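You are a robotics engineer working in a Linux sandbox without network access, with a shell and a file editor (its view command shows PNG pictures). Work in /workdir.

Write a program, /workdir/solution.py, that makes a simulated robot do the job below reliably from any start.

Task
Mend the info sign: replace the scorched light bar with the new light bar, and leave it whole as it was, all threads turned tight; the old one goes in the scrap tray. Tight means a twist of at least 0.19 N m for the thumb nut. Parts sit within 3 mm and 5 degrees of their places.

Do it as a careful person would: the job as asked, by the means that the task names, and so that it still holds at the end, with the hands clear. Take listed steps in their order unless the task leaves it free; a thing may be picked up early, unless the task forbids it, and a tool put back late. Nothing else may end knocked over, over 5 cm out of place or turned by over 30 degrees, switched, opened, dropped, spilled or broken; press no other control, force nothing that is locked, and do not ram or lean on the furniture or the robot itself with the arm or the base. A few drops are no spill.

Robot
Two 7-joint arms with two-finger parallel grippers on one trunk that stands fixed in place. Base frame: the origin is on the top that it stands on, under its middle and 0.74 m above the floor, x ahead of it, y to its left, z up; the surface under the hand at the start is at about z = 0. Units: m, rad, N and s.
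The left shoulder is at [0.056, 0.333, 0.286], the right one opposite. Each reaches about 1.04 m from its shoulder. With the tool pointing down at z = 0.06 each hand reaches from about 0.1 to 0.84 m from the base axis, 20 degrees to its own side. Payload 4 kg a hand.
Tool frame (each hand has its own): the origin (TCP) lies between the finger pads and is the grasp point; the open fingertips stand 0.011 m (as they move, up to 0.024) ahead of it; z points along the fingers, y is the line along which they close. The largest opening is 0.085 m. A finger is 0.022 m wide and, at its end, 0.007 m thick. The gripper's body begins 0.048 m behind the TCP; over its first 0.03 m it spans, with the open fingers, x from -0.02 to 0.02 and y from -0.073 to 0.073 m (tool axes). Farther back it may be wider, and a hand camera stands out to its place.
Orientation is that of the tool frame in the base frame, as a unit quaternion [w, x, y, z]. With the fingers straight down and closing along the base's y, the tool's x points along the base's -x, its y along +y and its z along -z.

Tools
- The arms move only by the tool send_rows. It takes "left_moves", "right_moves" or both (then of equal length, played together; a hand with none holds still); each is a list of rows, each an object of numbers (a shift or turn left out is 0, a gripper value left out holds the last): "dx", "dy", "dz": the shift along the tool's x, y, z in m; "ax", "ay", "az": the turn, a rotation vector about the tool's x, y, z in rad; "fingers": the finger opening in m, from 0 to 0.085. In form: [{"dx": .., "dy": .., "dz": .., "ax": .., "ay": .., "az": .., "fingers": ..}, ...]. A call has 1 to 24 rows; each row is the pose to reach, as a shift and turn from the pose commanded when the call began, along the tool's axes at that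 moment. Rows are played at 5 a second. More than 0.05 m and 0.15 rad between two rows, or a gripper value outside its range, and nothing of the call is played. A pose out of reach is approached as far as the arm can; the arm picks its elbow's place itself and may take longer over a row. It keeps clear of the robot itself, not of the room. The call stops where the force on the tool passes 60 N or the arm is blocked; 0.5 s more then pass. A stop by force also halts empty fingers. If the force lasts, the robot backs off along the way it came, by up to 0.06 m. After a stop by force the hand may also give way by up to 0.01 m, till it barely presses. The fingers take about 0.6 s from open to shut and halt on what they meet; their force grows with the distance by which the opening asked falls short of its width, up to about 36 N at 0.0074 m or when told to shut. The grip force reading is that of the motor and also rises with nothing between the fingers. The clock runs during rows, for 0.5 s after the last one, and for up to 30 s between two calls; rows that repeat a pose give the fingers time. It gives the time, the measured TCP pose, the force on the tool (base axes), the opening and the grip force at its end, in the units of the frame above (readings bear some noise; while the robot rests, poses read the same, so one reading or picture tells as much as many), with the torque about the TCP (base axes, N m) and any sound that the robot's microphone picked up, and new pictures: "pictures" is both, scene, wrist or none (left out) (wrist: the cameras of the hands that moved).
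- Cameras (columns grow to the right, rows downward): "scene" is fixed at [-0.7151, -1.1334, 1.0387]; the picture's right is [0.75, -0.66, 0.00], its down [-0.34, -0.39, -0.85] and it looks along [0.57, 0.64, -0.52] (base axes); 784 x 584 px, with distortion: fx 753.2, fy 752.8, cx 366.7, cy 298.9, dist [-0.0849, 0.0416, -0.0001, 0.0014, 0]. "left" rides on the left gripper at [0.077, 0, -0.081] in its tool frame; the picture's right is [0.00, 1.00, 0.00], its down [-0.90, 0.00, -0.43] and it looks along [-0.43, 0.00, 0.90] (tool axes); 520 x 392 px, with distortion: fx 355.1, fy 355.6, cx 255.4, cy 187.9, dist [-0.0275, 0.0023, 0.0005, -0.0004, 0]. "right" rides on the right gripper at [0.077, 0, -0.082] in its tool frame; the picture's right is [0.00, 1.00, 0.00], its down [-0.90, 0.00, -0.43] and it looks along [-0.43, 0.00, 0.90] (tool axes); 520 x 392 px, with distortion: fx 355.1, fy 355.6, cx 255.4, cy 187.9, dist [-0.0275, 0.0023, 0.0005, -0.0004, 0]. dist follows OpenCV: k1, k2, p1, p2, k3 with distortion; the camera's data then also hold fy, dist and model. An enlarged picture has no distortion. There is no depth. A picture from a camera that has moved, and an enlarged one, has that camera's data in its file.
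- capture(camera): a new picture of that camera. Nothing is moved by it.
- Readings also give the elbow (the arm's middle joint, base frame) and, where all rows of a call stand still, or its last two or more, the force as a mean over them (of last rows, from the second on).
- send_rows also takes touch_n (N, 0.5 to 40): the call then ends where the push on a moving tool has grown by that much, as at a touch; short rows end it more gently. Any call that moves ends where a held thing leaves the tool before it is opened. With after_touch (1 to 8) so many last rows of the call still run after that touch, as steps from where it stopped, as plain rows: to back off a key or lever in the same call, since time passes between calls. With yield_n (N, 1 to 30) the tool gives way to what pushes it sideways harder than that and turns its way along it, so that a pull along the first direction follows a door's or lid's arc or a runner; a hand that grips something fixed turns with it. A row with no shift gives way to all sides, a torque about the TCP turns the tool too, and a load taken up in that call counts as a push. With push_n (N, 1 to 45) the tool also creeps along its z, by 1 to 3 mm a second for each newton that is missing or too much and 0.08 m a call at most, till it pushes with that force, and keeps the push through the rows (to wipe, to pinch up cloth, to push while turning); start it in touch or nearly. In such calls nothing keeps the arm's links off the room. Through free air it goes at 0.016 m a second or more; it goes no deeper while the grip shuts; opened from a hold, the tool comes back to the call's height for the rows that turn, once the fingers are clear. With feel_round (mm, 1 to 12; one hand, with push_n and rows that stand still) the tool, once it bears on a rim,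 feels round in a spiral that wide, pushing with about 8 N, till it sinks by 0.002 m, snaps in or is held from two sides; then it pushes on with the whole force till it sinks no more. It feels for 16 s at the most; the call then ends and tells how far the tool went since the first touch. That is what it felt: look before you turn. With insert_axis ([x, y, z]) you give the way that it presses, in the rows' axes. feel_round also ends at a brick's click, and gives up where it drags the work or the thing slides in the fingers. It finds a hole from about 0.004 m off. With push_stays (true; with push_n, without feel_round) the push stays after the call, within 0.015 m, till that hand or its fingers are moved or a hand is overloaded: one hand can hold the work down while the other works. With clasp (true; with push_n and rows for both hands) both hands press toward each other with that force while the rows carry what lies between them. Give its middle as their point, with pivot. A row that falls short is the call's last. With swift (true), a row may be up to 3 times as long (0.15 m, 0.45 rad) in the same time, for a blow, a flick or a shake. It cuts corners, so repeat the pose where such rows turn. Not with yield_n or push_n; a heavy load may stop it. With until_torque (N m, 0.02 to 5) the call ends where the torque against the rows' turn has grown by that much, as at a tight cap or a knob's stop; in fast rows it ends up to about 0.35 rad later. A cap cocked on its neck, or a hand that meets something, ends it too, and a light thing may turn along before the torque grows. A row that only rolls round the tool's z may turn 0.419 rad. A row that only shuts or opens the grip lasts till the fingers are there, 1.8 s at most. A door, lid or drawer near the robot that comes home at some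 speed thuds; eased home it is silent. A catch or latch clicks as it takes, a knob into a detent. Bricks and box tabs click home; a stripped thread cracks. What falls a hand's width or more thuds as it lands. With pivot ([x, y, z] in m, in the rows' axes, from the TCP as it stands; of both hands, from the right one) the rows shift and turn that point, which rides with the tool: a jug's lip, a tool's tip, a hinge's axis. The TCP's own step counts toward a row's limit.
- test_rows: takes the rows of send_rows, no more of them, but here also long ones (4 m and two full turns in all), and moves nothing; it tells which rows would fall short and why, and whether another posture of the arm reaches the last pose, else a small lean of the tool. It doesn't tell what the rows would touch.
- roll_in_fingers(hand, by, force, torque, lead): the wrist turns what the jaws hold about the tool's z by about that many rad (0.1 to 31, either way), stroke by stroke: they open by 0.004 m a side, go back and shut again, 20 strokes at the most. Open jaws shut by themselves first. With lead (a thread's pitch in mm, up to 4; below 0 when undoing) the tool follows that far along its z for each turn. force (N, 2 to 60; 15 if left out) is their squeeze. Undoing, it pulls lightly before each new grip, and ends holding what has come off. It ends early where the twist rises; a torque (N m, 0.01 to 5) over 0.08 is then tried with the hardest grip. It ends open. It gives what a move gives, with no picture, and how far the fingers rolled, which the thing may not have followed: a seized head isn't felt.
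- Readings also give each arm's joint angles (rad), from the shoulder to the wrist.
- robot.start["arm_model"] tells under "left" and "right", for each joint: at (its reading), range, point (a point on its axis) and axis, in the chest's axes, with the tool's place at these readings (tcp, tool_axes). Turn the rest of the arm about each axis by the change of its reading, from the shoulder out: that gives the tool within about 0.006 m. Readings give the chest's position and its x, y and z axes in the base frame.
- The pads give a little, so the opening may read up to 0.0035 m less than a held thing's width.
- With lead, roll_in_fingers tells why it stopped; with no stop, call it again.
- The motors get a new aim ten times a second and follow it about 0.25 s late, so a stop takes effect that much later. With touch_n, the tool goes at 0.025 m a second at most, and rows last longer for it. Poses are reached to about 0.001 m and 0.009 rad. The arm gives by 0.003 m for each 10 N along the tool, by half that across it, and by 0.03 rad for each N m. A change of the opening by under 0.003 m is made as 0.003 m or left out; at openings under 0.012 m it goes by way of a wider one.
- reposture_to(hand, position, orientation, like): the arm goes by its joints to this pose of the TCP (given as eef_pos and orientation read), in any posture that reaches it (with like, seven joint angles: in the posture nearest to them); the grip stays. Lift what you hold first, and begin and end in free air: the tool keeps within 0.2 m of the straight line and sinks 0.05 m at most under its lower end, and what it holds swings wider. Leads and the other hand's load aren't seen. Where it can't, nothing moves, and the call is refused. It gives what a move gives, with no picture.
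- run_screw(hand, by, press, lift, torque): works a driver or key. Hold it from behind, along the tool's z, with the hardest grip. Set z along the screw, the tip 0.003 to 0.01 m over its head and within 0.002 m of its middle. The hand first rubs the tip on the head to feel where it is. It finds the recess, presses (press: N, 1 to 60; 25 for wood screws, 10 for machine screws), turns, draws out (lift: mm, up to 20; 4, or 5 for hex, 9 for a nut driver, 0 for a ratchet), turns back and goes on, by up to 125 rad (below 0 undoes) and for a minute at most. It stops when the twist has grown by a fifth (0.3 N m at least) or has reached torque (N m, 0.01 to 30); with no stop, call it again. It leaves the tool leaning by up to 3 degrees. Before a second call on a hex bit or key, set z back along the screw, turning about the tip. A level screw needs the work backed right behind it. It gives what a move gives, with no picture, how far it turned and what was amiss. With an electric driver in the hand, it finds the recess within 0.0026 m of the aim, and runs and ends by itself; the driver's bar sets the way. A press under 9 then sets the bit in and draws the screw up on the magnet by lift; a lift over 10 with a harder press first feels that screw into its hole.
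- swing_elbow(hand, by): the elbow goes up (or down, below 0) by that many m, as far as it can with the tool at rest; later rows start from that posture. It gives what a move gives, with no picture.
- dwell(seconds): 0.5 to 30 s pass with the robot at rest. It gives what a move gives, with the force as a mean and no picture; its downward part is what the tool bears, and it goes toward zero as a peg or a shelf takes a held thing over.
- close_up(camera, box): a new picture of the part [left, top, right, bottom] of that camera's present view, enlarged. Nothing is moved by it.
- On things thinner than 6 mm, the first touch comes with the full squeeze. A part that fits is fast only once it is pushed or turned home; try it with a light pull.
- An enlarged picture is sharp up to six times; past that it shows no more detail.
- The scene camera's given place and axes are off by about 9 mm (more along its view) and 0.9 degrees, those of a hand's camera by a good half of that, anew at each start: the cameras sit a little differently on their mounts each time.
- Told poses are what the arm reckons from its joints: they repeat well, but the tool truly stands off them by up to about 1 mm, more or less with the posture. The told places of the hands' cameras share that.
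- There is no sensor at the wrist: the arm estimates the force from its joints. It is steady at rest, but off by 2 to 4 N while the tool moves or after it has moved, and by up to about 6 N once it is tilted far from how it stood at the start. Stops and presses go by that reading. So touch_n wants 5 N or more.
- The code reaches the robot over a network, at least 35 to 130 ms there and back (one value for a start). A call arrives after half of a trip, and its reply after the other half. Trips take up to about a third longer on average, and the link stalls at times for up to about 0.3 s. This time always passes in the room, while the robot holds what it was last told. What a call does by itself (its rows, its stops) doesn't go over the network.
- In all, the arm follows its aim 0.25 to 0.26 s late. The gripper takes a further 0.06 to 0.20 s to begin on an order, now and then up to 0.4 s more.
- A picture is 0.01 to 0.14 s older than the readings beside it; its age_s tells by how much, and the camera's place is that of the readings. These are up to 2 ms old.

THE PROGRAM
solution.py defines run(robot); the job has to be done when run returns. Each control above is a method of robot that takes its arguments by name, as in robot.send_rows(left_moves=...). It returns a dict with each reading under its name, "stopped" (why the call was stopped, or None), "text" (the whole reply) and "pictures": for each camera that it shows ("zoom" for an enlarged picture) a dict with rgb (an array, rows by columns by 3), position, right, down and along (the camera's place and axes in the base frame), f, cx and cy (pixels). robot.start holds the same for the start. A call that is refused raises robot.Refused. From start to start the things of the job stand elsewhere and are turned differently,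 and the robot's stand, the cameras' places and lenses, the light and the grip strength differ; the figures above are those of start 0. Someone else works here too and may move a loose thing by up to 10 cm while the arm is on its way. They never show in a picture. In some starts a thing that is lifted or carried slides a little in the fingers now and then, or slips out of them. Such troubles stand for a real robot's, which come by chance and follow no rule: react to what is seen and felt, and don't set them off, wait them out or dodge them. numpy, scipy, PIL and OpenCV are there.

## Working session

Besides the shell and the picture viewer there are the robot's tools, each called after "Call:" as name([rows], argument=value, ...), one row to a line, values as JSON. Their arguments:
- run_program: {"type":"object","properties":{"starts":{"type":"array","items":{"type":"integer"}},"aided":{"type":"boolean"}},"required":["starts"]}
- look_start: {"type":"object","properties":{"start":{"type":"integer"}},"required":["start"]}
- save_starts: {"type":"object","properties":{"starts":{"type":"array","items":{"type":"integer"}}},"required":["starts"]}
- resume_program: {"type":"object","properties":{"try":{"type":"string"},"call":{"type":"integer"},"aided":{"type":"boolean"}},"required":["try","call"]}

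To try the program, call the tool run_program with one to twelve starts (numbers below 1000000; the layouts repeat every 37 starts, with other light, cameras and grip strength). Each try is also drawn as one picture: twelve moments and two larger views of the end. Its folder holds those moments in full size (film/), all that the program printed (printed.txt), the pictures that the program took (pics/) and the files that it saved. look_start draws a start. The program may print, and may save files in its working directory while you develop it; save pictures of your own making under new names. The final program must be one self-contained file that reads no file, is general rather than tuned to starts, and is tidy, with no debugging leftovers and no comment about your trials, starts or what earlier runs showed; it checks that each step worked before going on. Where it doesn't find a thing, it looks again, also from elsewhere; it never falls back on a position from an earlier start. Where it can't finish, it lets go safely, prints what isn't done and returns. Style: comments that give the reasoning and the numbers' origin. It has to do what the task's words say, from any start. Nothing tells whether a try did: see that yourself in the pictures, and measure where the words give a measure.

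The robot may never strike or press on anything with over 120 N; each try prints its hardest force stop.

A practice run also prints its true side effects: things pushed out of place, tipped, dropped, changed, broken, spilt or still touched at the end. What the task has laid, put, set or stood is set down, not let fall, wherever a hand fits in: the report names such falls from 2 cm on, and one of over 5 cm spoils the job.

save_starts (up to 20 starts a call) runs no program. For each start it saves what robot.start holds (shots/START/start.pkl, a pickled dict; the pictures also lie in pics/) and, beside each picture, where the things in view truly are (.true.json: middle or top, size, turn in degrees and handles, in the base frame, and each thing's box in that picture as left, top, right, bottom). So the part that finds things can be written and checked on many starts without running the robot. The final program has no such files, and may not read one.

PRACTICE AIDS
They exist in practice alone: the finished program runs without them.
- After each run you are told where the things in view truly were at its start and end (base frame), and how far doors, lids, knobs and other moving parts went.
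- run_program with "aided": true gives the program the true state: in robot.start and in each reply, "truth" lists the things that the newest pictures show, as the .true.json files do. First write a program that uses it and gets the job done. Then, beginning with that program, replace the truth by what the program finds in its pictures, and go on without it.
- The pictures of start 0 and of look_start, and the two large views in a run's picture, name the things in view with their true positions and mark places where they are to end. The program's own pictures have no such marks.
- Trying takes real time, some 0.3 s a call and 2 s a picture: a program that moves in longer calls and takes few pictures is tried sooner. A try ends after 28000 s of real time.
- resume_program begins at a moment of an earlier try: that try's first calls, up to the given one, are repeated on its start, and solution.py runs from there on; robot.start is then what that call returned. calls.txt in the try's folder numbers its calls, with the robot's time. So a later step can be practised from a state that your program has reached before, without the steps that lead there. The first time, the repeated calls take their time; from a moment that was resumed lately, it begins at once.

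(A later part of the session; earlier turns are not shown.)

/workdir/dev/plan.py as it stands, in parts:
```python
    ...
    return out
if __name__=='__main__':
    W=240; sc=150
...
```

Call:
run_program(starts=[0,5,10,11,15,20], aided=true)

```text
start 0: the program ran to its end; ended at 160 s after 76 calls; force stops 0; side effects: none; picture: runs/023_start0/film.png
truly, at the start (base frame, m): sign housing middle [0.325, 0.187, 0.027], turned -32.0 degrees; new light bar middle [0.279, -0.077, 0.008], turned -74.0 degrees; sign face middle [0.325, 0.187, 0.047], turned -32.0 degrees; sign frame middle [0.325, 0.187, 0.047], turned -32.0 degrees; thumb nut middle [0.202, 0.265, 0.053], turned -32.0 degrees; thumb nut middle [0.447, 0.109, 0.053], turned -32.0 degrees; scrap top [0.348, -0.393, 0.004], turned 7.0 degrees; repair leaflet middle [0.66, -0.216, 0.133], turned -104.0 degrees; scrap tray middle [0.348, -0.393, 0.014], turned 7.0 degrees
truly, at the end (base frame, m): sign housing middle [0.325, 0.187, 0.027], turned -32.0 degrees; new light bar middle [0.279, -0.077, 0.008], turned -74.0 degrees; sign face middle [0.325, 0.187, 0.047], turned -32.0 degrees; sign frame middle [0.325, 0.187, 0.047], turned -32.0 degrees; thumb nut middle [0.202, 0.265, 0.053], turned -32.0 degrees; thumb nut middle [0.447, 0.109, 0.053], turned -32.0 degrees; scrap top [0.348, -0.393, 0.004], turned 7.0 degrees
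  0.443 -0.415  1.51   0.185  1.227  2.423]
survey t 24.8 left p [0.4001 0.3006 0.45  ] F [0.  0.4 1.3] T [-0.05  0.07 -0.09] w 0.0851 0.1 q [ 0.21  0.08  0.14  1.32 -0.01  1.75 -2.43] None []
survey t 44.2 right p [ 0.4    -0.3001  0.45  ] F [-0.7  0.  -0.5] T [ 0.1  -0.17  0.17] w 0.0851 0.1 q [ 0.12  0.07  0.04  1.32 -0.    1.74 -2.44] None []
{'name': 'sign frame', 'centre': [0.325, 0.187, 0.047], 'size': [0.32, 0.17, 0.013], 'yaw': -32.0, 'tilt': 0, 'foot_top_z': [0.04, 0.053]}
cal t 85.2 left p [0.325  0.1873 0.1401] F [-0.3  0.7  0.5] T [-0.08  0.01 -0.05] w 0.0851 0.1 q [ 0.51  0.24  0.02  2.22 -0.    0.68 -2.08] None []
(0, 0, 0) [ 0.1 -0.2  0.5] [1. 1. 0.] [-0.2  0.3 -0.3]
(0, 0, 0) [ 0.1 -0.2  0.5] [3. 0. 0.] [-0.1  0.3 -0.3]
(0, 0, 0.001) [ 0.1 -0.2 -0.6] [3. 0. 0.] [-0.2  0.2 -0.4]
(0, 0, 0.001) [-0.1 -0.  -0.2] [1. 1. 0.] [-0.2  0.2 -0.4]
(0, 0, 0.001) [ 0.1 -0.3 -0.1] [1. 1. 0.] [-0.7 -0.1 -0.4]
(0, 0, 0.001) [ 0.1 -0.4 -0. ] [1. 1. 0.] [-0.7 -0.7 -0.2]
(0, 0, 0.001) [ 0.2 -0.2  0.2] [1. 1. 0.] [-0.8 -0.7  0.2]
(0, 0, 0.001) [ 0.1 -0.3  0.2] [1. 1. 0.] [-0.5  0.   0.1]
(0.0003, 0, 0) [-0.1 -0.4  0.1] [3. 0. 0.] [-0.5  0.   0.1]
(0.0003, 0, 0) [-0.5 -0.4  0.1] [3. 0. 0.] [-0.6  0.   0.1]
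(0.0003, 0, 0) [-0.8 -0.4  0.1] [3. 0. 0.] [-0.5  0.   0.1]
(0.0003, 0, 0) [-0.1 -0.3 -0. ] [0. 0. 0.] [-0.2  0.4  1.2]
(0.0003, 0, 0) [-0.6 -0.4  0.2] [1. 1. 0.] [-0.3  0.6  1.2]
(0, 0.0003, 0) [-0.6 -0.7  0.2] [3. 0. 0.] [-0.3  0.6  1.2]
(0, 0.0003, 0) [ 0.2 -0.2  0.2] [3. 0. 0.] [-0.1  0.5  1.4]
(0, 0.0003, 0) [ 0.1 -0.6  0.2] [1. 1. 0.] [0.  0.5 1.4]
(0, 0.0003, 0) [ 0.1 -0.9  0.2] [3. 0. 0.] [-0.1  0.5  1.4]
(0, 0.0003, 0) [-0.8 -0.5  0.3] [1. 1. 0.] [-0.8  0.9  0.4]
(0, 0, 0.005) [-0.7 -0.3 -0.1] [3. 0. 0.] [-0.7  1.3  0.2]
(0, 0, 0.005) [-0.8 -0.2 -0.2] [0. 0. 0.] [-0.1  0.1 -0.4]
(0, 0, 0.005) [-0.2 -1.  -0.1] [1. 1. 0.] [0.1 0.4 0.6]
(0, 0, -0.01) [-0.2 -0.6 -0.5] [0. 0. 0.] [-0.6  1.1  0.4]
(0, 0, -0.01) [-0.4 -0.3 -0.4] [0. 0. 0.] [ 0.   0.3 -0.4]
(0, 0, -0.01) [-0.3 -0.8  0.1] [1. 1. 0.] [ 1.  -0.3 -0.3]
(0, 0, 0.0005) [-0.4 -0.7  0.3] [1. 1. 0.] [ 0.9 -0.5 -0.7]
(0, 0, 0.0005) [-0.4 -0.7 -0.3] [3. 0. 0.] [ 0.9 -0.5 -0.7]
(0, 0, 0.0005) [-0.2 -0.8  0.3] [1. 1. 0.] [ 0.9  0.2 -0.2]
(0, 0, 0.0005) [-0.2 -0.7 -0.3] [3. 0. 0.] [ 0.9  0.2 -0.2]
(0, 0, 0.0005) [-0.3 -0.8  0.5] [1. 1. 0.] [ 0.9 -0.2  0.1]
cal t 157.6 right p [0.3248 0.1873 0.1397] F [-1.  -0.3  0.2] T [ 0.16 -0.08  0.05] w 0.0851 0.0 q [ 1.1   0.78  0.02  1.23 -0.02  1.12 -2.08] None []

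start 5: the program ran to its end; ended at 164 s after 76 calls; force stops 0; side effects: none; picture: runs/023_start5/film.png
truly, at the start (base frame, m): sign housing middle [0.305, 0.221, 0.027], turned -34.0 degrees; new light bar middle [0.113, -0.143, 0.008], turned 148.0 degrees; sign face middle [0.305, 0.221, 0.047], turned -34.0 degrees; sign frame middle [0.305, 0.221, 0.047], turned -34.0 degrees; thumb nut middle [0.185, 0.303, 0.053], turned -34.0 degrees; thumb nut middle [0.425, 0.14, 0.053], turned -34.0 degrees; scrap top [0.394, -0.181, 0.004], turned -172.0 degrees; scrap tray middle [0.394, -0.181, 0.014], turned -172.0 degrees; repair leaflet middle [0.684, 0.028, 0.133], turned -101.0 degrees
truly, at the end (base frame, m): sign housing middle [0.305, 0.221, 0.027], turned -34.0 degrees; new light bar middle [0.113, -0.143, 0.008], turned 148.0 degrees; sign face middle [0.305, 0.221, 0.047], turned -34.0 degrees; sign frame middle [0.305, 0.221, 0.047], turned -34.0 degrees; thumb nut middle [0.185, 0.303, 0.053], turned -34.0 degrees; thumb nut middle [0.425, 0.14, 0.053], turned -34.0 degrees
454 -0.182  1.276 -2.377] [ 0.892  0.408  0.059  1.251 -0.024  1.482  2.307]
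survey t 20.5 left p [0.4004 0.3    0.45  ] F [0.2 0.8 1.9] T [-0.16  0.11  0.04] w 0.0851 0.2 q [ 0.04  0.08 -0.05  1.32  0.    1.74  2.25] None []
survey t 39.5 right p [ 0.3999 -0.3001  0.4495] F [-1.  -2.5 -0.6] T [ 0.43 -0.11 -0.08] w 0.0851 0.0 q [ 0.18  0.07  0.1   1.33 -0.01  1.74 -2.44] None []
{'name': 'sign frame', 'centre': [0.305, 0.221, 0.047], 'size': [0.32, 0.17, 0.013], 'yaw': -34.0, 'tilt': 0, 'foot_top_z': [0.04, 0.053]}
cal t 91.0 left p [0.3055 0.2208 0.1396] F [0.9 0.  1. ] T [0.03 0.22 0.04] w 0.0851 0.2 q [ 0.45  0.19  0.04  2.3  -0.01  0.65 -2.08] None []
(0, 0, 0) [-0.   0.1  0.4] [0. 0. 0.] [ 0.4 -0.9  0.2]
(0, 0, 0) [-0.   0.1  0.4] [0. 0. 0.] [ 0.4 -0.9  0.2]
(0, 0, 0.001) [-0.   0.3  0.7] [0. 0. 0.] [ 2.2 -0.5  0.1]
(0, 0, 0.001) [0.1 0.2 0.8] [0. 0. 0.] [ 1.7 -0.1  2.3]
(0, 0, 0.001) [-0.   0.2  0.7] [0. 0. 0.] [ 1.1 -1.   1.1]
(0, 0, 0.001) [ 0.2 -0.2  1. ] [0. 0. 0.] [ 0.5 -0.5  1.1]
(0, 0, 0.001) [ 0.1 -0.2  1.1] [0. 0. 0.] [-0.4  0.9  1.5]
(0, 0, 0.001) [ 0.1 -0.1  0. ] [0. 0. 0.] [-0.5  0.9  1.6]
(0.0003, 0, 0) [-0.1 -0.2  1.1] [0. 0. 0.] [-0.8  1.4  2.5]
(0.0003, 0, 0) [-0.5 -0.1  1. ] [0. 0. 0.] [-0.8  1.5  2.4]
(0.0003, 0, 0) [-0.8 -0.1  1. ] [0. 0. 0.] [-0.8  1.5  2.5]
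(0.0003, 0, 0) [0.3 0.4 0.9] [0. 0. 0.] [0.1 0.2 1.2]
(0.0003, 0, 0) [-0.2  0.4  0.8] [0. 0. 0.] [0.  0.2 1.2]
(0, 0.0003, 0) [-0.1  0.   0.9] [0. 0. 0.] [0.1 0.3 1.2]
(0, 0.0003, 0) [-0.1 -0.3  0.9] [0. 0. 0.] [0.  0.2 1.3]
(0, 0.0003, 0) [-0.1 -0.6  0.9] [0. 0. 0.] [0.1 0.2 1.2]
(0, 0.0003, 0) [-0.4  0.6  1.1] [0. 0. 0.] [ 1.   1.5 -0.6]
(0, 0.0003, 0) [-0.4  0.1  1.1] [0. 0. 0.] [ 1.   1.5 -0.5]
(0, 0, 0.005) [-0.6  0.2  0.2] [0. 0. 0.] [-0.2  1.6  2.5]
(0, 0, 0.005) [-0.4  0.1  0.9] [0. 0. 0.] [-0.4 -0.4  1.9]
(0, 0, 0.005) [0.1 0.3 0.8] [-0. -0.  3.] [-0.4 -1.   1.2]
(0, 0, -0.01) [ 0.4 -0.1  0.7] [0. 0. 0.] [ 2.1  1.5 -0.3]
(0, 0, -0.01) [-0.5 -0.1 -0.1] [0. 0. 0.] [ 1.1 -0.3  0.8]
(0, 0, -0.01) [-0.2  0.   0. ] [-1. -1. -0.] [1.6 0.9 0.2]
(0, 0, 0.0005) [-0.1  0.  -0.1] [0. 0. 0.] [1.5 0.9 0.2]
(0, 0, 0.0005) [-0.3 -0.3  0.7] [0. 0. 0.] [ 1.6 -0.1  1.5]
(0, 0, 0.0005) [-0.4 -0.2  0. ] [0. 0. 0.] [1.6 0.  1.6]
(0, 0, 0.0005) [-0.1 -0.2  0.7] [0. 0. 0.] [1.3 0.2 0.5]
(0, 0, 0.0005) [-0.2 -0.1  0. ] [0. 0. 0.] [1.3 0.1 0.4]
cal t 161.7 right p [0.3047 0.2206 0.1401] F [-1.6 -1.3 -1.4] T [ 0.34 -0.16  0.01] w 0.0851 0.0 q [ 1.16  0.83  0.03  1.13 -0.02  1.18 -2.08] None []

start 10: the program ran to its end; ended at 151 s after 76 calls; force stops 0; side effects: none; picture: runs/023_start10/film.png
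truly, at the start (base frame, m): sign housing middle [0.288, -0.102, 0.027], turned -51.0 degrees; sign face middle [0.288, -0.102, 0.047], turned -51.0 degrees; sign frame middle [0.288, -0.102, 0.047], turned -51.0 degrees; thumb nut middle [0.198, 0.012, 0.053], turned -51.0 degrees; thumb nut middle [0.379, -0.215, 0.053], turned -51.0 degrees; scrap top [0.386, -0.525, 0.004], turned 108.0 degrees; repair leaflet middle [0.644, -0.242, 0.133], turned -94.0 degrees; scrap tray middle [0.386, -0.525, 0.014], turned 108.0 degrees
truly, at the end (base frame, m): sign housing middle [0.288, -0.102, 0.027], turned -51.0 degrees; sign face middle [0.288, -0.102, 0.047], turned -51.0 degrees; sign frame middle [0.288, -0.102, 0.047], turned -51.0 degrees; thumb nut middle [0.198, 0.012, 0.053], turned -51.0 degrees; thumb nut middle [0.379, -0.215, 0.053], turned -51.0 degrees; scrap top [0.386, -0.525, 0.004], turned 108.0 degrees
t p [0.3999 0.3004 0.4496] F [-0.6  0.1 -0.3] T [-0.22  0.08  0.  ] w 0.0852 0.1 q [ 0.12  0.07  0.04  1.33 -0.    1.74 -2.44] None []
survey t 40.9 right p [ 0.3997 -0.2998  0.4498] F [-0.3 -0.1  0.1] T [-0.05  0.09 -0.01] w 0.0852 0.2 q [ 0.04  0.08 -0.05  1.32  0.    1.74  2.26] None []
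{'name': 'sign frame', 'centre': [0.288, -0.102, 0.047], 'size': [0.32, 0.17, 0.013], 'yaw': -51.0, 'tilt': 0, 'foot_top_z': [0.04, 0.053]}
cal t 81.0 left p [ 0.2878 -0.1022  0.1399] F [-0.1  1.9  1. ] T [-0.44  0.06 -0.06] w 0.0852 0.1 q [ 1.1   0.59  0.02  1.61 -0.01  0.93 -2.08] None []
(0, 0, 0) [ 0.1 -0.1  0.1] [-0. -0.  2.] [-0.9 -0.2 -0.8]
(0, 0, 0) [ 0.1 -0.1  0.1] [-0. -0.  2.] [-0.9 -0.4 -0.8]
(0, 0, 0.001) [ 0.1 -0.1  0.3] [-0. -0.  2.] [-1.2  0.8  0.6]
(0, 0, 0.001) [ 0.2 -0.1  0.8] [-0. -0.  2.] [-1.2  0.1  0.4]
(0, 0, 0.001) [ 0.2 -0.   0.7] [-0. -0.  2.] [-1.1 -0.8  1.7]
(0, 0, 0.001) [ 0.2 -0.  -0.3] [-0. -0.  2.] [-1.1 -0.7  1.7]
(0, 0, 0.001) [-0.1  0.  -0.1] [-0. -0.  2.] [-0.6 -0.8  1.9]
(0, 0, 0.001) [0.1 0.1 0.1] [-0. -0.  2.] [ 1.  -0.8  2.4]
(0.0003, 0, 0) [-0.2  0.1  0. ] [-0. -0.  2.] [ 0.9 -0.7  2.4]
(0.0003, 0, 0) [-0.6  0.1  0. ] [-0. -0.  2.] [ 1.1 -0.6  2.5]
(0.0003, 0, 0) [0.3 0.5 0.2] [-0. -0.  2.] [-0.3 -0.8  0.6]
(0.0003, 0, 0) [-0.2  0.5  0.1] [-0. -0.  2.] [-0.3 -0.8  0.7]
(0.0003, 0, 0) [-0.5  0.5  0.1] [-0. -0.  2.] [-0.5 -0.9  0.5]
(0, 0.0003, 0) [-0.5  0.1  0.1] [-0. -0.  2.] [-0.5 -1.   0.5]
(0, 0.0003, 0) [0.5 0.5 0.1] [-0. -0.  2.] [-0.4 -0.8 -0.8]
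(0, 0.0003, 0) [0.3 0.1 0. ] [-0. -0.  2.] [-0.5 -0.7 -0.7]
(0, 0.0003, 0) [ 0.3 -0.2  0.1] [-0. -0.  2.] [-0.7 -0.7 -0.8]
(0, 0.0003, 0) [-0.1  0.4  0. ] [-0. -0.  2.] [ 0.  -0.1 -0.8]
(0, 0, 0.005) [ 0.3 -0.4  0.4] [-0. -0.  2.] [-1.1 -1.2  1.7]
(0, 0, 0.005) [-0.1  0.9  0.3] [-0. -0.  2.] [0.8 1.1 0.5]
(0, 0, 0.005) [0.1 0.1 0. ] [-0. -0.  2.] [-0.6 -0.5  0.7]
(0, 0, -0.01) [ 0.5 -0.1  0.1] [-0. -0.  2.] [-0.5 -1.1  1.5]
(0, 0, -0.01) [0.4 0.2 0.6] [-0. -0.  2.] [-1.6  0.6 -0.1]
(0, 0, -0.01) [0.4 0.4 0.2] [-0. -0.  2.] [-0.8  1.5  1.6]
(0, 0, 0.0005) [ 0.4  0.4 -0.4] [-0. -0.  2.] [-0.9  1.3  1.6]
(0, 0, 0.0005) [0.3 0.3 0.7] [-0. -0.  2.] [0.1 1.6 1. ]
(0, 0, 0.0005) [0.3 0.3 0.1] [-0. -0.  2.] [0.  1.5 1. ]
(0, 0, 0.0005) [0.4 0.4 0.6] [-0. -0.  2.] [-0.5  0.8  0.4]
(0, 0, 0.0005) [0.4 0.4 0. ] [-0. -0.  2.] [-0.5  0.8  0.5]
cal t 149.4 right p [ 0.2881 -0.1019  0.1397] F [ 0.3 -0.7 -0.6] T [ 0.2   0.1  -0.08] w 0.0852 0.0 q [ 0.81  0.29  0.03  2.15 -0.01  0.7  -2.07] None []

start 11: the program ran to its end; ended at 153 s after 76 calls; force stops 0; side effects: none; picture: runs/023_start11/film.png
truly, at the start (base frame, m): sign housing middle [0.473, -0.125, 0.027], turned 71.0 degrees; new light bar middle [0.746, -0.097, 0.008], turned 103.0 degrees; sign face middle [0.473, -0.125, 0.047], turned 71.0 degrees; sign frame middle [0.473, -0.125, 0.047], turned 71.0 degrees; thumb nut middle [0.425, -0.262, 0.053], turned 71.0 degrees; thumb nut middle [0.522, 0.011, 0.053], turned 71.0 degrees; scrap top [0.763, 0.089, 0.004], turned -168.0 degrees; repair leaflet middle [0.699, 0.322, 0.133], turned -2.0 degrees; scrap tray middle [0.763, 0.089, 0.014], turned -168.0 degrees
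truly, at the end (base frame, m): sign housing middle [0.473, -0.125, 0.027], turned 71.0 degrees; new light bar middle [0.746, -0.097, 0.008], turned 103.0 degrees; sign face middle [0.473, -0.125, 0.047], turned 71.0 degrees; sign frame middle [0.473, -0.125, 0.047], turned 71.0 degrees; thumb nut middle [0.425, -0.262, 0.053], turned 71.0 degrees; thumb nut middle [0.522, 0.011, 0.053], turned 71.0 degrees; scrap top [0.763, 0.089, 0.004], turned -168.0 degrees
  0.518  1.574  2.293]
survey t 20.3 left p [0.3999 0.3003 0.4498] F [ 1.3 -1.9 -2.2] T [ 0.24  0.   -0.09] w 0.0852 0.0 q [ 0.1   0.08  0.02  1.32 -0.    1.74 -2.44] None []
survey t 42.0 right p [ 0.3999 -0.2995  0.4501] F [-0.9  1.2  0.1] T [-0.37 -0.12 -0.06] w 0.0852 0.0 q [ 0.2   0.07  0.12  1.33 -0.    1.74 -2.44] None []
{'name': 'sign frame', 'centre': [0.473, -0.125, 0.047], 'size': [0.32, 0.17, 0.013], 'yaw': 71.0, 'tilt': 0, 'foot_top_z': [0.04, 0.053]}
cal t 82.6 left p [ 0.4725 -0.1249  0.1402] F [ 0.8 -0.4 -0.5] T [ 0.03 -0.13 -0.03] w 0.0852 0.1 q [ 0.85  0.86  0.04  1.07 -0.04  1.21 -2.07] None []
(0, 0, 0) [-0.2  0.1 -0.5] [-2. -1.  0.] [ 0.5 -0.3 -1.3]
(0, 0, 0) [-0.1  0.  -0.4] [0. 0. 0.] [ 0.3 -0.4 -1.4]
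(0, 0, 0.001) [-0.1  0.  -1.4] [0. 0. 0.] [ 0.2 -0.3 -1.2]
(0, 0, 0.001) [-0.2 -0.  -1. ] [0. 0. 0.] [-0.1  0.7 -1.5]
(0, 0, 0.001) [-0.  -0.1 -1.1] [0. 0. 0.] [ 0.3  0.1 -1.6]
(0, 0, 0.001) [-0.2 -0.1 -0.7] [0. 0. 0.] [ 0.  -0.2  0.5]
(0, 0, 0.001) [-0.1 -0.3 -0.7] [0. 0. 0.] [-0.7 -0.3  1. ]
(0, 0, 0.001) [-0.2 -0.4 -0.4] [0. 0. 0.] [-0.6 -0.2 -0.5]
(0.0003, 0, 0) [-0.5 -0.4 -0.4] [0. 0. 0.] [-0.7 -0.2 -0.6]
(0.0003, 0, 0) [-0.8 -0.4 -0.5] [0. 0. 0.] [-0.4 -0.3 -0.4]
(0.0003, 0, 0) [-0.1 -0.4 -0.7] [0. 0. 0.] [ 0.9 -0.2 -1.2]
(0.0003, 0, 0) [-0.5 -0.3 -0.7] [0. 0. 0.] [ 0.7 -0.2 -1.1]
(0.0003, 0, 0) [-0.8 -0.4 -0.7] [0. 0. 0.] [ 0.8 -0.2 -1.3]
(0, 0.0003, 0) [-0.8 -0.6 -0.7] [0. 0. 0.] [ 0.8 -0.3 -1.2]
(0, 0.0003, 0) [-0.8 -0.9 -0.7] [0. 0. 0.] [ 0.9 -0.3 -1.2]
(0, 0.0003, 0) [ 0.4 -0.  -0.4] [0. 0. 0.] [ 1.3 -0.9 -1.4]
(0, 0.0003, 0) [ 0.2 -0.4 -0.4] [0. 0. 0.] [ 1.4 -0.8 -1.6]
(0, 0.0003, 0) [ 0.2 -0.7 -0.5] [0. 0. 0.] [ 1.3 -0.6 -1.2]
(0, 0, 0.005) [ 0.3 -0.6 -0.3] [0. 0. 0.] [-0.8  0.3 -1.2]
(0, 0, 0.005) [ 0.2 -0.4 -0.2] [0. 0. 0.] [ 1.2 -1.3  1.4]
(0, 0, 0.005) [-0.1 -0.6 -0.8] [0. 0. 0.] [ 0.1 -0.9 -0.7]
(0, 0, -0.01) [-0.   0.1 -1.1] [-2. -1.  0.] [-0.8 -1.7  0.3]
(0, 0, -0.01) [ 0.2 -0.1 -0.8] [-2. -1.  0.] [ 0.4  0.5 -3.2]
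(0, 0, -0.01) [ 0.4 -0.3 -0.7] [0. 0. 0.] [ 0.4 -0.6 -1.3]
(0, 0, 0.0005) [ 0.2  0.2 -1.1] [0. 0. 0.] [ 0.  -1.  -1.2]
(0, 0, 0.0005) [ 0.1 -0.  -0.4] [0. 0. 0.] [-0.1  0.5 -0.8]
(0, 0, 0.0005) [ 0.1 -0.  -1. ] [0. 0. 0.] [-0.1  0.2 -0.8]
(0, 0, 0.0005) [ 0.2  0.1 -0.4] [0. 0. 0.] [ 0.5 -0.4 -1.4]
(0, 0, 0.0005) [ 0.1  0.1 -0.9] [0. 0. 0.] [ 0.7 -0.4 -1.6]
cal t 150.7 right p [ 0.473  -0.1253  0.1397] F [-0.6  0.1  0.5] T [0.06 0.06 0.07] w 0.0852 0.0 q [ 0.47  0.54  0.02  1.71 -0.01  0.89 -2.08] None []

start 15: the program ran to its end; ended at 156 s after 76 calls; force stops 0; side effects: none; picture: runs/023_start15/film.png
truly, at the start (base frame, m): sign housing middle [0.257, -0.05, 0.027], turned -121.0 degrees; new light bar middle [0.147, -0.626, 0.008], turned -47.0 degrees; sign face middle [0.257, -0.05, 0.047], turned -121.0 degrees; sign frame middle [0.257, -0.05, 0.047], turned -121.0 degrees; thumb nut middle [0.331, 0.075, 0.053], turned -121.0 degrees; thumb nut middle [0.183, -0.175, 0.053], turned -121.0 degrees; scrap top [0.266, -0.346, 0.004], turned -177.0 degrees; repair leaflet middle [0.57, -0.174, 0.133], turned -78.0 degrees; scrap tray middle [0.266, -0.346, 0.014], turned -177.0 degrees
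truly, at the end (base frame, m): sign housing middle [0.257, -0.05, 0.027], turned -121.0 degrees; new light bar middle [0.147, -0.626, 0.008], turned -47.0 degrees; sign face middle [0.257, -0.05, 0.047], turned -121.0 degrees; sign frame middle [0.257, -0.05, 0.047], turned -121.0 degrees; thumb nut middle [0.331, 0.075, 0.053], turned -121.0 degrees; thumb nut middle [0.183, -0.175, 0.053], turned -121.0 degrees; scrap top [0.266, -0.346, 0.004], turned -177.0 degrees; repair leaflet middle [0.57, -0.174, 0.133], turned -78.0 degrees
6  0.363  1.534 -0.059  1.452 -2.412]
survey t 21.4 left p [0.4    0.3004 0.4495] F [ 1.3  0.  -0.7] T [ 0.01  0.29 -0.21] w 0.085 0.1 q [ 0.17  0.07  0.1   1.33 -0.01  1.74 -2.44] None []
survey t 40.2 right p [ 0.4003 -0.2997  0.4502] F [0.7 1.2 0.2] T [-0.2   0.02  0.06] w 0.085 0.0 q [ 0.01  0.08 -0.08  1.32  0.    1.74  2.25] None []
{'name': 'sign frame', 'centre': [0.257, -0.05, 0.047], 'size': [0.32, 0.17, 0.013], 'yaw': -121.0, 'tilt': 0, 'foot_top_z': [0.04, 0.053]}
cal t 81.5 left p [ 0.2567 -0.0502  0.1399] F [ 1.3 -0.6  0.4] T [ 0.22  0.35 -0.24] w 0.085 0.0 q [ 1.1   0.48  0.02  1.83 -0.01  0.84 -2.08] None []
(0, 0, 0) [-0.2 -0.3  0.1] [0. 0. 0.] [-0.1 -0.8 -1.9]
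(0, 0, 0) [-0.2 -0.3  0.1] [0. 0. 0.] [-0.2 -0.7 -1.8]
(0, 0, 0.001) [-0.  -0.4  0.1] [0. 0. 0.] [-0.1 -0.8 -1. ]
(0, 0, 0.001) [ 0.  -0.4  0.3] [0. 0. 0.] [ 0.5 -1.  -0.3]
(0, 0, 0.001) [ 0.  -0.4  0.3] [0. 0. 0.] [ 0.5 -0.5  0.2]
(0, 0, 0.001) [-0.4 -0.4  0.3] [0. 0. 0.] [ 1.  -0.9  0.7]
(0, 0, 0.001) [-0.  -0.5  0.5] [0. 0. 0.] [ 1.1 -0.2  0.7]
(0, 0, 0.001) [-0.1 -0.5  0.2] [0. 0. 0.] [ 0.5 -0.2  1.1]
(0.0003, 0, 0) [-0.4 -0.5  0.2] [0. 0. 0.] [ 0.8 -0.2  1.1]
(0.0003, 0, 0) [-0.7 -0.5  0.2] [0. 0. 0.] [ 0.6 -0.1  1.4]
(0.0003, 0, 0) [-1.  -0.5  0.2] [0. 0. 0.] [ 0.7 -0.2  1.3]
(0.0003, 0, 0) [-0.4 -1.   0.4] [0. 0. 0.] [-0.4  0.1  0. ]
(0.0003, 0, 0) [-0.8 -0.9  0.3] [0. 0. 0.] [-0.3  0.1  0.1]
(0, 0.0003, 0) [-0.1 -0.3  0.5] [0. 0. 0.] [-0.8 -0.2  0.2]
(0, 0.0003, 0) [-0.  -0.7  0.6] [0. 0. 0.] [-0.9  0.   0.4]
(0, 0.0003, 0) [-0.1 -1.   0.5] [0. 0. 0.] [-0.8 -0.2  0.4]
(0, 0.0003, 0) [-0.  -1.3  0.5] [0. 0. 0.] [-0.9 -0.4  0.6]
(0, 0.0003, 0) [ 0.2 -0.6  0.3] [0. 0. 0.] [-0.8 -0.1 -0.6]
(0, 0, 0.005) [ 0.  -0.6  0.3] [ 3. -1. -0.] [-0.8 -0.4  1.3]
(0, 0, 0.005) [-0.2 -0.1  0.1] [0. 0. 0.] [ 0.9 -0.3  1.2]
(0, 0, 0.005) [-0.7 -0.6  0. ] [0. 0. 0.] [ 1.1 -0.2  2. ]
(0, 0, -0.01) [ 0.3 -1.  -0.1] [0. 0. 0.] [ 0.3 -1.2 -1.8]
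(0, 0, -0.01) [-1.  -0.6  0.3] [0. 0. 0.] [ 0.7 -0.2 -2.1]
(0, 0, -0.01) [ 0.1 -0.4  0.2] [0. 0. 0.] [-0.8 -0.1  0.1]
(0, 0, 0.0005) [-0.5 -0.5 -0.5] [0. 0. 0.] [-0.7 -0.1  0.4]
(0, 0, 0.0005) [-0.5 -0.9  0.4] [0. 0. 0.] [0.1 0.4 0.1]
(0, 0, 0.0005) [-0.5 -0.8 -0.3] [0. 0. 0.] [0.1 0.3 0.1]
(0, 0, 0.0005) [-0.4 -0.8  0.3] [0. 0. 0.] [-0.4  0.1 -0.1]
(0, 0, 0.0005) [-0.3 -0.7 -0.4] [0. 0. 0.] [-0.4  0.  -0.1]
cal t 154.0 right p [ 0.2572 -0.0498  0.1397] F [ 0.1  1.6 -0.9] T [-0.41 -0.07  0.13] w 0.085 0.0 q [ 0.98  0.32  0.03  2.1  -0.01  0.72 -2.07] None []

start 20: the program ran to its end; ended at 157 s after 76 calls; force stops 0; side effects: none; picture: runs/023_start20/film.png
truly, at the start (base frame, m): sign housing middle [0.363, 0.186, 0.027], turned -146.0 degrees; new light bar middle [0.083, -0.111, 0.008], turned -93.0 degrees; sign face middle [0.363, 0.186, 0.047], turned -146.0 degrees; sign frame middle [0.363, 0.186, 0.047], turned -146.0 degrees; thumb nut middle [0.483, 0.266, 0.053], turned -146.0 degrees; thumb nut middle [0.242, 0.105, 0.053], turned -146.0 degrees; scrap top [0.339, -0.246, 0.004], turned 98.0 degrees; scrap tray middle [0.339, -0.246, 0.014], turned 98.0 degrees; repair leaflet middle [0.661, 0.078, 0.133], turned -90.0 degrees
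truly, at the end (base frame, m): sign housing middle [0.363, 0.186, 0.027], turned -146.0 degrees; new light bar middle [0.083, -0.111, 0.008], turned -93.0 degrees; sign face middle [0.363, 0.186, 0.047], turned -146.0 degrees; sign frame middle [0.363, 0.186, 0.047], turned -146.0 degrees; thumb nut middle [0.483, 0.266, 0.053], turned -146.0 degrees; thumb nut middle [0.242, 0.105, 0.053], turned -146.0 degrees; scrap top [0.339, -0.246, 0.004], turned 98.0 degrees; repair leaflet middle [0.661, 0.078, 0.133], turned -90.0 degrees
454  1.525  2.396] [ 0.585  0.291 -0.192  1.56   0.056  1.297  2.358]
survey t 24.1 left p [0.3999 0.3    0.4496] F [ 0.   0.8 -0.5] T [-0.15  0.06 -0.09] w 0.0851 0.1 q [ 0.18  0.07  0.1   1.33 -0.01  1.74 -2.44] None []
survey t 42.7 right p [ 0.4001 -0.3002  0.4498] F [ 1.  -0.7 -0.5] T [ 0.18  0.19 -0.12] w 0.0851 0.0 q [ 0.19  0.07  0.12  1.32 -0.01  1.74 -2.43] None []
{'name': 'sign frame', 'centre': [0.363, 0.186, 0.047], 'size': [0.32, 0.17, 0.013], 'yaw': -146.0, 'tilt': 0, 'foot_top_z': [0.04, 0.053]}
cal t 83.5 left p [0.3629 0.1858 0.1399] F [0.4 0.8 0.6] T [ 0.03  0.31 -0.07] w 0.0851 0.0 q [ 0.46  0.31  0.02  2.11 -0.01  0.72 -2.07] None []
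(0, 0, 0) [0.2 0.2 0.1] [0. 0. 0.] [-0.8  0.7 -2. ]
(0, 0, 0) [0.2 0.1 0.1] [0. 0. 0.] [-0.8  0.7 -2. ]
(0, 0, 0.001) [0.4 0.2 0.1] [0. 0. 0.] [-1.1  0.1 -1.3]
(0, 0, 0.001) [ 0.3 -0.1  0.2] [0. 0. 0.] [-0.2  0.1 -1. ]
(0, 0, 0.001) [0.4 0.  0.3] [ 3.  0. -0.] [ 0.1  0.5 -0.9]
(0, 0, 0.001) [ 0.4 -0.2  0.4] [ 3.  0. -0.] [ 0.2  0.4 -0.6]
(0, 0, 0.001) [ 0.3 -0.1  0.3] [ 3.  0. -0.] [-0.1  0.6 -0.5]
(0, 0, 0.001) [ 0.5 -0.2  0.4] [0. 0. 0.] [ 0.7  0.6 -0.8]
(0.0003, 0, 0) [ 0.2 -0.2  0.3] [0. 0. 0.] [ 0.7  0.6 -0.8]
(0.0003, 0, 0) [-0.1 -0.2  0.3] [0. 0. 0.] [ 0.7  0.6 -0.7]
(0.0003, 0, 0) [-0.4 -0.2  0.3] [0. 0. 0.] [ 0.7  0.7 -0.7]
(0.0003, 0, 0) [ 0.3 -0.3  0.5] [0. 0. 0.] [ 0.4  0.5 -0.5]
(0.0003, 0, 0) [-0.1 -0.2  0.4] [0. 0. 0.] [ 0.3  0.5 -0.5]
(0, 0.0003, 0) [0.4 0.4 0.5] [0. 0. 0.] [ 0.1  0.9 -0.7]
(0, 0.0003, 0) [0.4 0.  0.5] [0. 0. 0.] [ 0.1  0.9 -0.7]
(0, 0.0003, 0) [ 0.4 -0.3  0.5] [0. 0. 0.] [ 0.1  1.  -0.7]
(0, 0.0003, 0) [0.5 0.2 0.5] [0. 0. 0.] [-0.7  0.8 -0.3]
(0, 0.0003, 0) [ 0.5 -0.2  0.5] [0. 0. 0.] [-0.7  0.9 -0.3]
(0, 0, 0.005) [ 0.5  0.1 -0.1] [0. 0. 0.] [0.8 0.5 1. ]
(0, 0, 0.005) [0.5 0.3 0.4] [ 3.  0. -0.] [0.1 0.3 1.3]
(0, 0, 0.005) [ 0.5  0.4 -0.1] [0. 0. 0.] [0.8 1.  0.3]
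(0, 0, -0.01) [0.6 0.  0.1] [0. 0. 0.] [1.4 0.2 0.4]
(0, 0, -0.01) [ 0.6  0.1 -0.1] [0. 0. 0.] [0.8 0.8 0.4]
(0, 0, -0.01) [-0.2 -0.2 -0.1] [0. 0. 0.] [ 0.7  2.  -1.1]
(0, 0, 0.0005) [-0.2 -0.1 -0.4] [0. 0. 0.] [ 0.7  2.  -1. ]
(0, 0, 0.0005) [-0.1 -0.1  0.5] [0. 0. 0.] [ 0.7  1.8 -0.7]
(0, 0, 0.0005) [-0.1 -0.2 -0. ] [0. 0. 0.] [ 0.7  1.8 -0.7]
(0, 0, 0.0005) [-0.2 -0.1  0.5] [0. 0. 0.] [ 1.1  2.  -0.6]
(0, 0, 0.0005) [-0.2 -0.2 -0. ] [0. 0. 0.] [ 1.1  2.  -0.6]
cal t 154.4 right p [0.3632 0.1858 0.1396] F [1.1 0.7 0.8] T [-0.01  0.23 -0.05] w 0.0851 0.1 q [ 1.05  0.82  0.03  1.15 -0.02  1.17 -2.08] None []
```

```bash
cd /workdir; ls -la --time-style=full-iso runs | tail -8; cat runs/*_start0/printed.txt | cut -c1-200; grep -h refused runs/02[3-8]*/printed.txt
```

```text
drwxr-xr-x  4 agent agent 4096 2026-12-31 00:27:23.629877115 +0000 021_start3
drwxr-xr-x  4 agent agent 4096 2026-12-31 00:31:09.809886655 +0000 022_start3
drwxr-xr-x  4 agent agent 4096 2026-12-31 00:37:50.421903552 +0000 023_start0
drwxr-xr-x  4 agent agent 4096 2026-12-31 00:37:58.833903907 +0000 023_start10
drwxr-xr-x  4 agent agent 4096 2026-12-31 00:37:46.069903369 +0000 023_start11
drwxr-xr-x  4 agent agent 4096 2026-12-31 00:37:52.349903634 +0000 023_start15
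drwxr-xr-x  4 agent agent 4096 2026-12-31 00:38:02.165904048 +0000 023_start20
drwxr-xr-x  4 agent agent 4096 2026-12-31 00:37:48.613903476 +0000 023_start5
[-0.934  0.66  -1.604  1.67   0.661  1.513  2.419] [ 0.276  0.443 -0.415  1.51   0.185  1.227  2.423]
survey t 24.8 left p [0.4001 0.3006 0.45  ] F [0.  0.4 1.3] T [-0.05  0.07 -0.09] w 0.0851 0.1 q [ 0.21  0.08  0.14  1.32 -0.01  1.75 -2.43] None []
survey t 44.2 right p [ 0.4    -0.3001  0.45  ] F [-0.7  0.  -0.5] T [ 0.1  -0.17  0.17] w 0.0851 0.1 q [ 0.12  0.07  0.04  1.32 -0.    1.74 -2.44] None []
{'name': 'sign frame', 'centre': [0.325, 0.187, 0.047], 'size': [0.32, 0.17, 0.013], 'yaw': -32.0, 'tilt': 0, 'foot_top_z': [0.04, 0.053]}
cal t 85.2 left p [0.325  0.1873 0.1401] F [-0.3  0.7  0.5] T [-0.08  0.01 -0.05] w 0.0851 0.1 q [ 0.51  0.24  0.02  2.22 -0.    0.68 -2.08] None []
(0, 0, 0) [ 0.1 -0.2  0.5] [1. 1. 0.] [-0.2  0.3 -0.3]
(0, 0, 0) [ 0.1 -0.2  0.5] [3. 0. 0.] [-0.1  0.3 -0.3]
(0, 0, 0.001) [ 0.1 -0.2 -0.6] [3. 0. 0.] [-0.2  0.2 -0.4]
(0, 0, 0.001) [-0.1 -0.  -0.2] [1. 1. 0.] [-0.2  0.2 -0.4]
(0, 0, 0.001) [ 0.1 -0.3 -0.1] [1. 1. 0.] [-0.7 -0.1 -0.4]
(0, 0, 0.001) [ 0.1 -0.4 -0. ] [1. 1. 0.] [-0.7 -0.7 -0.2]
(0, 0, 0.001) [ 0.2 -0.2  0.2] [1. 1. 0.] [-0.8 -0.7  0.2]
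(0, 0, 0.001) [ 0.1 -0.3  0.2] [1. 1. 0.] [-0.5  0.   0.1]
(0.0003, 0, 0) [-0.1 -0.4  0.1] [3. 0. 0.] [-0.5  0.   0.1]
(0.0003, 0, 0) [-0.5 -0.4  0.1] [3. 0. 0.] [-0.6  0.   0.1]
(0.0003, 0, 0) [-0.8 -0.4  0.1] [3. 0. 0.] [-0.5  0.   0.1]
(0.0003, 0, 0) [-0.1 -0.3 -0. ] [0. 0. 0.] [-0.2  0.4  1.2]
(0.0003, 0, 0) [-0.6 -0.4  0.2] [1. 1. 0.] [-0.3  0.6  1.2]
(0, 0.0003, 0) [-0.6 -0.7  0.2] [3. 0. 0.] [-0.3  0.6  1.2]
(0, 0.0003, 0) [ 0.2 -0.2  0.2] [3. 0. 0.] [-0.1  0.5  1.4]
(0, 0.0003, 0) [ 0.1 -0.6  0.2] [1. 1. 0.] [0.  0.5 1.4]
(0, 0.0003, 0) [ 0.1 -0.9  0.2] [3. 0. 0.] [-0.1  0.5  1.4]
(0, 0.0003, 0) [-0.8 -0.5  0.3] [1. 1. 0.] [-0.8  0.9  0.4]
(0, 0, 0.005) [-0.7 -0.3 -0.1] [3. 0. 0.] [-0.7  1.3  0.2]
(0, 0, 0.005) [-0.8 -0.2 -0.2] [0. 0. 0.] [-0.1  0.1 -0.4]
(0, 0, 0.005) [-0.2 -1.  -0.1] [1. 1. 0.] [0.1 0.4 0.6]
(0, 0, -0.01) [-0.2 -0.6 -0.5] [0. 0. 0.] [-0.6  1.1  0.4]
(0, 0, -0.01) [-0.4 -0.3 -0.4] [0. 0. 0.] [ 0.   0.3 -0.4]
(0, 0, -0.01) [-0.3 -0.8  0.1] [1. 1. 0.] [ 1.  -0.3 -0.3]
(0, 0, 0.0005) [-0.4 -0.7  0.3] [1. 1. 0.] [ 0.9 -0.5 -0.7]
(0, 0, 0.0005) [-0.4 -0.7 -0.3] [3. 0. 0.] [ 0.9 -0.5 -0.7]
(0, 0, 0.0005) [-0.2 -0.8  0.3] [1. 1. 0.] [ 0.9  0.2 -0.2]
(0, 0, 0.0005) [-0.2 -0.7 -0.3] [3. 0. 0.] [ 0.9  0.2 -0.2]
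(0, 0, 0.0005) [-0.3 -0.8  0.5] [1. 1. 0.] [ 0.9 -0.2  0.1]
cal t 157.6 right p [0.3248 0.1873 0.1397] F [-1.  -0.3  0.2] T [ 0.16 -0.08  0.05] w 0.0851 0.0 q [ 1.1   0.78  0.02  1.23 -0.02  1.12 -2.08] None []
```

```bash
cd /workdir && cat > dev/lst.py <<'EOF'
import pickle,sys,glob,numpy as np,cv2
np.set_printoptions(precision=3,suppress=True,linewidth=170)
def load(run,hand='*'):
    out=[]
    for f in sorted(glob.glob(f'runs/{run}*/shots_{hand}.pkl')):
        for s in pickle.load(open(f,'rb')): s['hand']=f.split('_')[-1][:-4]; s['run']=f.split('/')[1]; out.append(s)
    return out
def sheet(ims,name,cols=6,w=320,tags=None):
    h=int(w*ims[0].shape[0]/ims[0].shape[1]); out=[]
    for i,im in enumerate(ims):
        im=cv2.resize(im,(w,h),interpolation=cv2.INTER_AREA)[:,:,::-1].copy()
        if tags: cv2.putText(im,str(tags[i]),(3,14),0,0.5,(0,255,255),1)
        out.append(im)
    while len(out)%cols: out.append(out[0]*0)
    cv2.imwrite(name,np.vstack([np.hstack(out[i:i+cols]) for i in range(0,len(out),cols)]))
if __name__=='__main__':
    S=[s for s in load(sys.argv[1]) if len(sys.argv)<3 or s['tag']==sys.argv[2]]
    sheet([s['rgb'] for s in S],'dev/m.jpg',int(sys.argv[3]) if len(sys.argv)>3 else 6,int(sys.argv[4]) if len(sys.argv)>4 else 320,[f"{i} {s['run'][4:]} {s['tag']}" for i,s in enumerate(S)])
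EOF
python3 dev/lst.py 023 survey 8 245
```

```text
(no output)
```

View /workdir/dev/m.jpg

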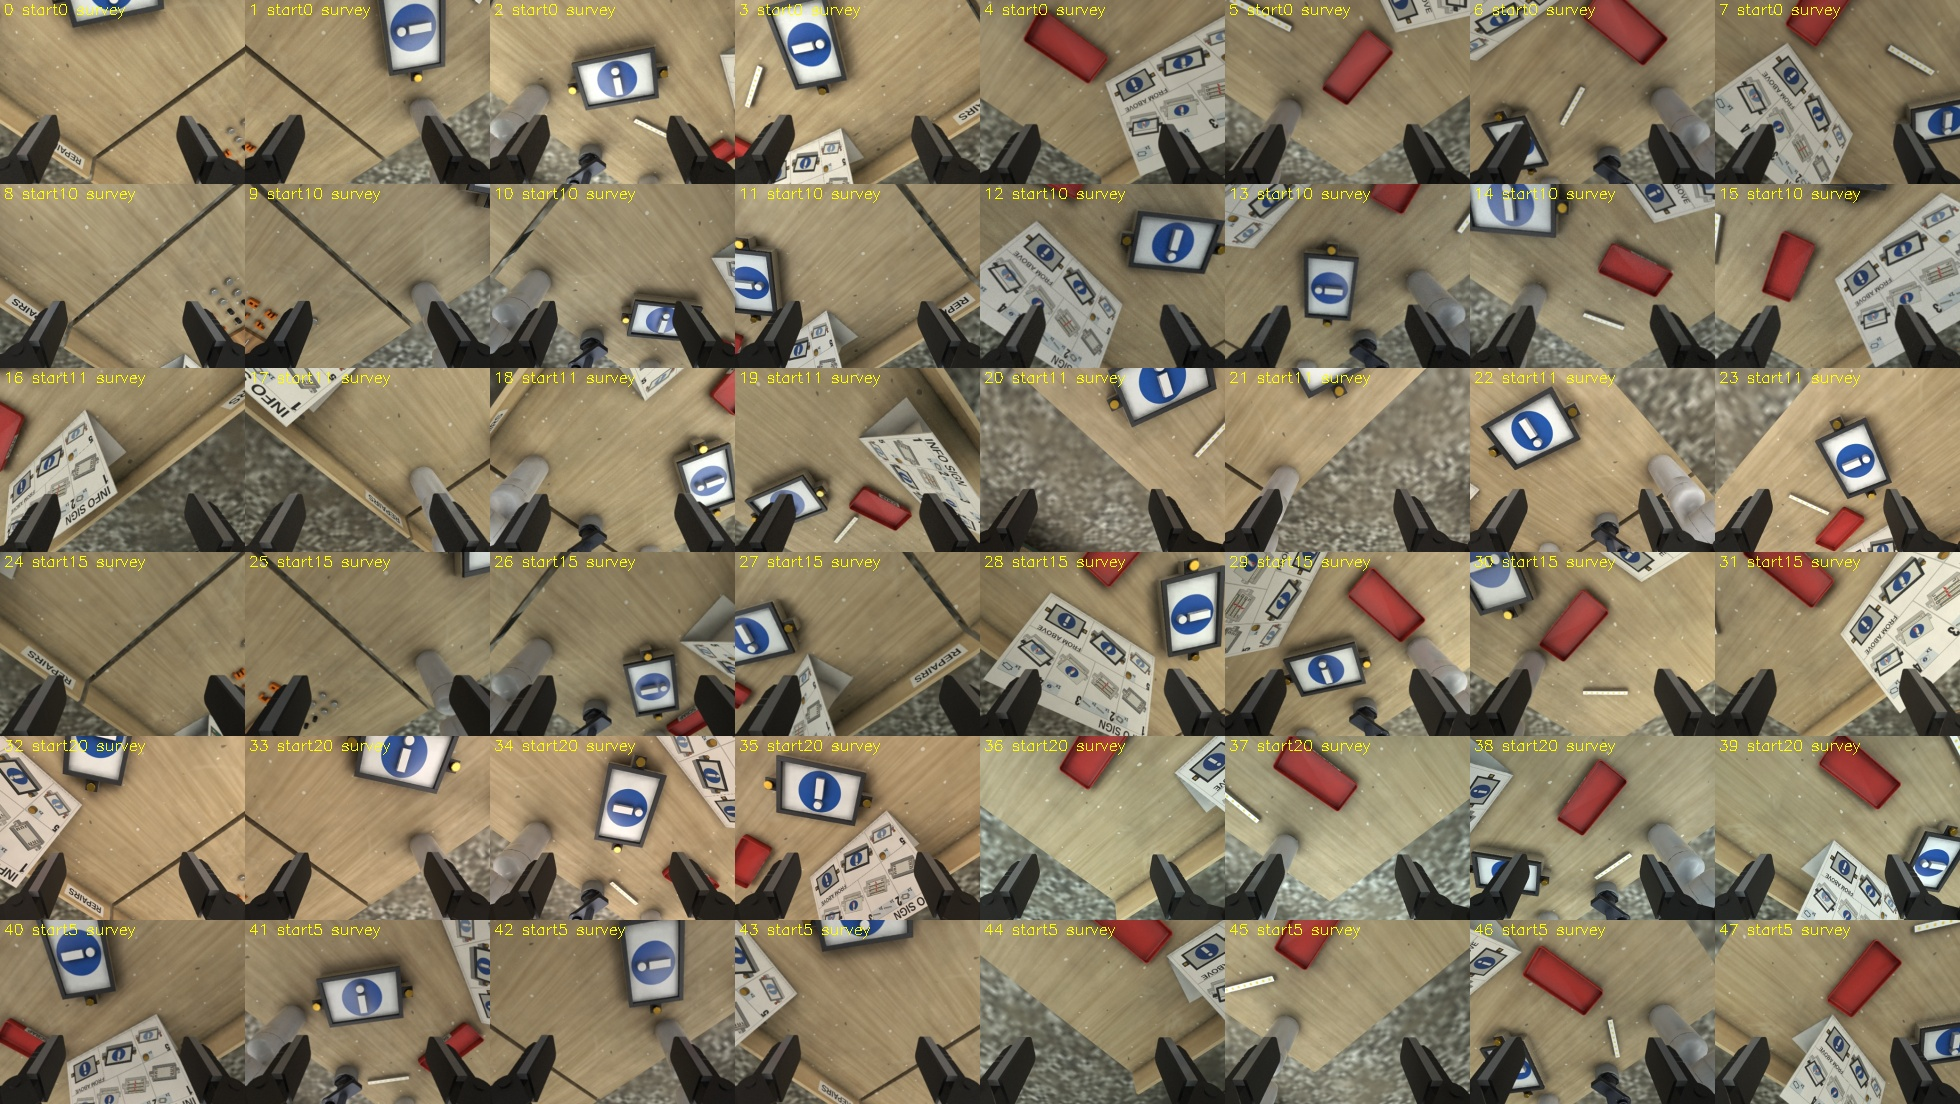

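```bash
cd /workdir && python3 - <<'EOF'
import sys; sys.path.insert(0,'dev')
from lst import *
S=load('023_start10')+load('023_start20'); S=[s for s in S if s['tag']=='cal']
A=load('005')
sheet([s['rgb'] for s in S[:12]]+[s['rgb'] for s in S[15:18]]+[s['rgb'] for s in A[-6:]],'dev/m.jpg',6,320,[s['hand'] for s in S[:15]]+[s['w'] for s in A[-6:]])
print([(s['tag'],s['w']) for s in A])
EOF
```

```text
[('view0', 0.0851), ('view1', 0.0851), ('view2', 0.0851), ('view3', 0.0851), ('view4', 0.0851), ('fing0.085', 0.0847), ('fing0.04', 0.0403), ('fing0.02', 0.0196), ('fing0.0', 0.0), ('nut', 0.0504), ('nutz', 0.0504)]
```

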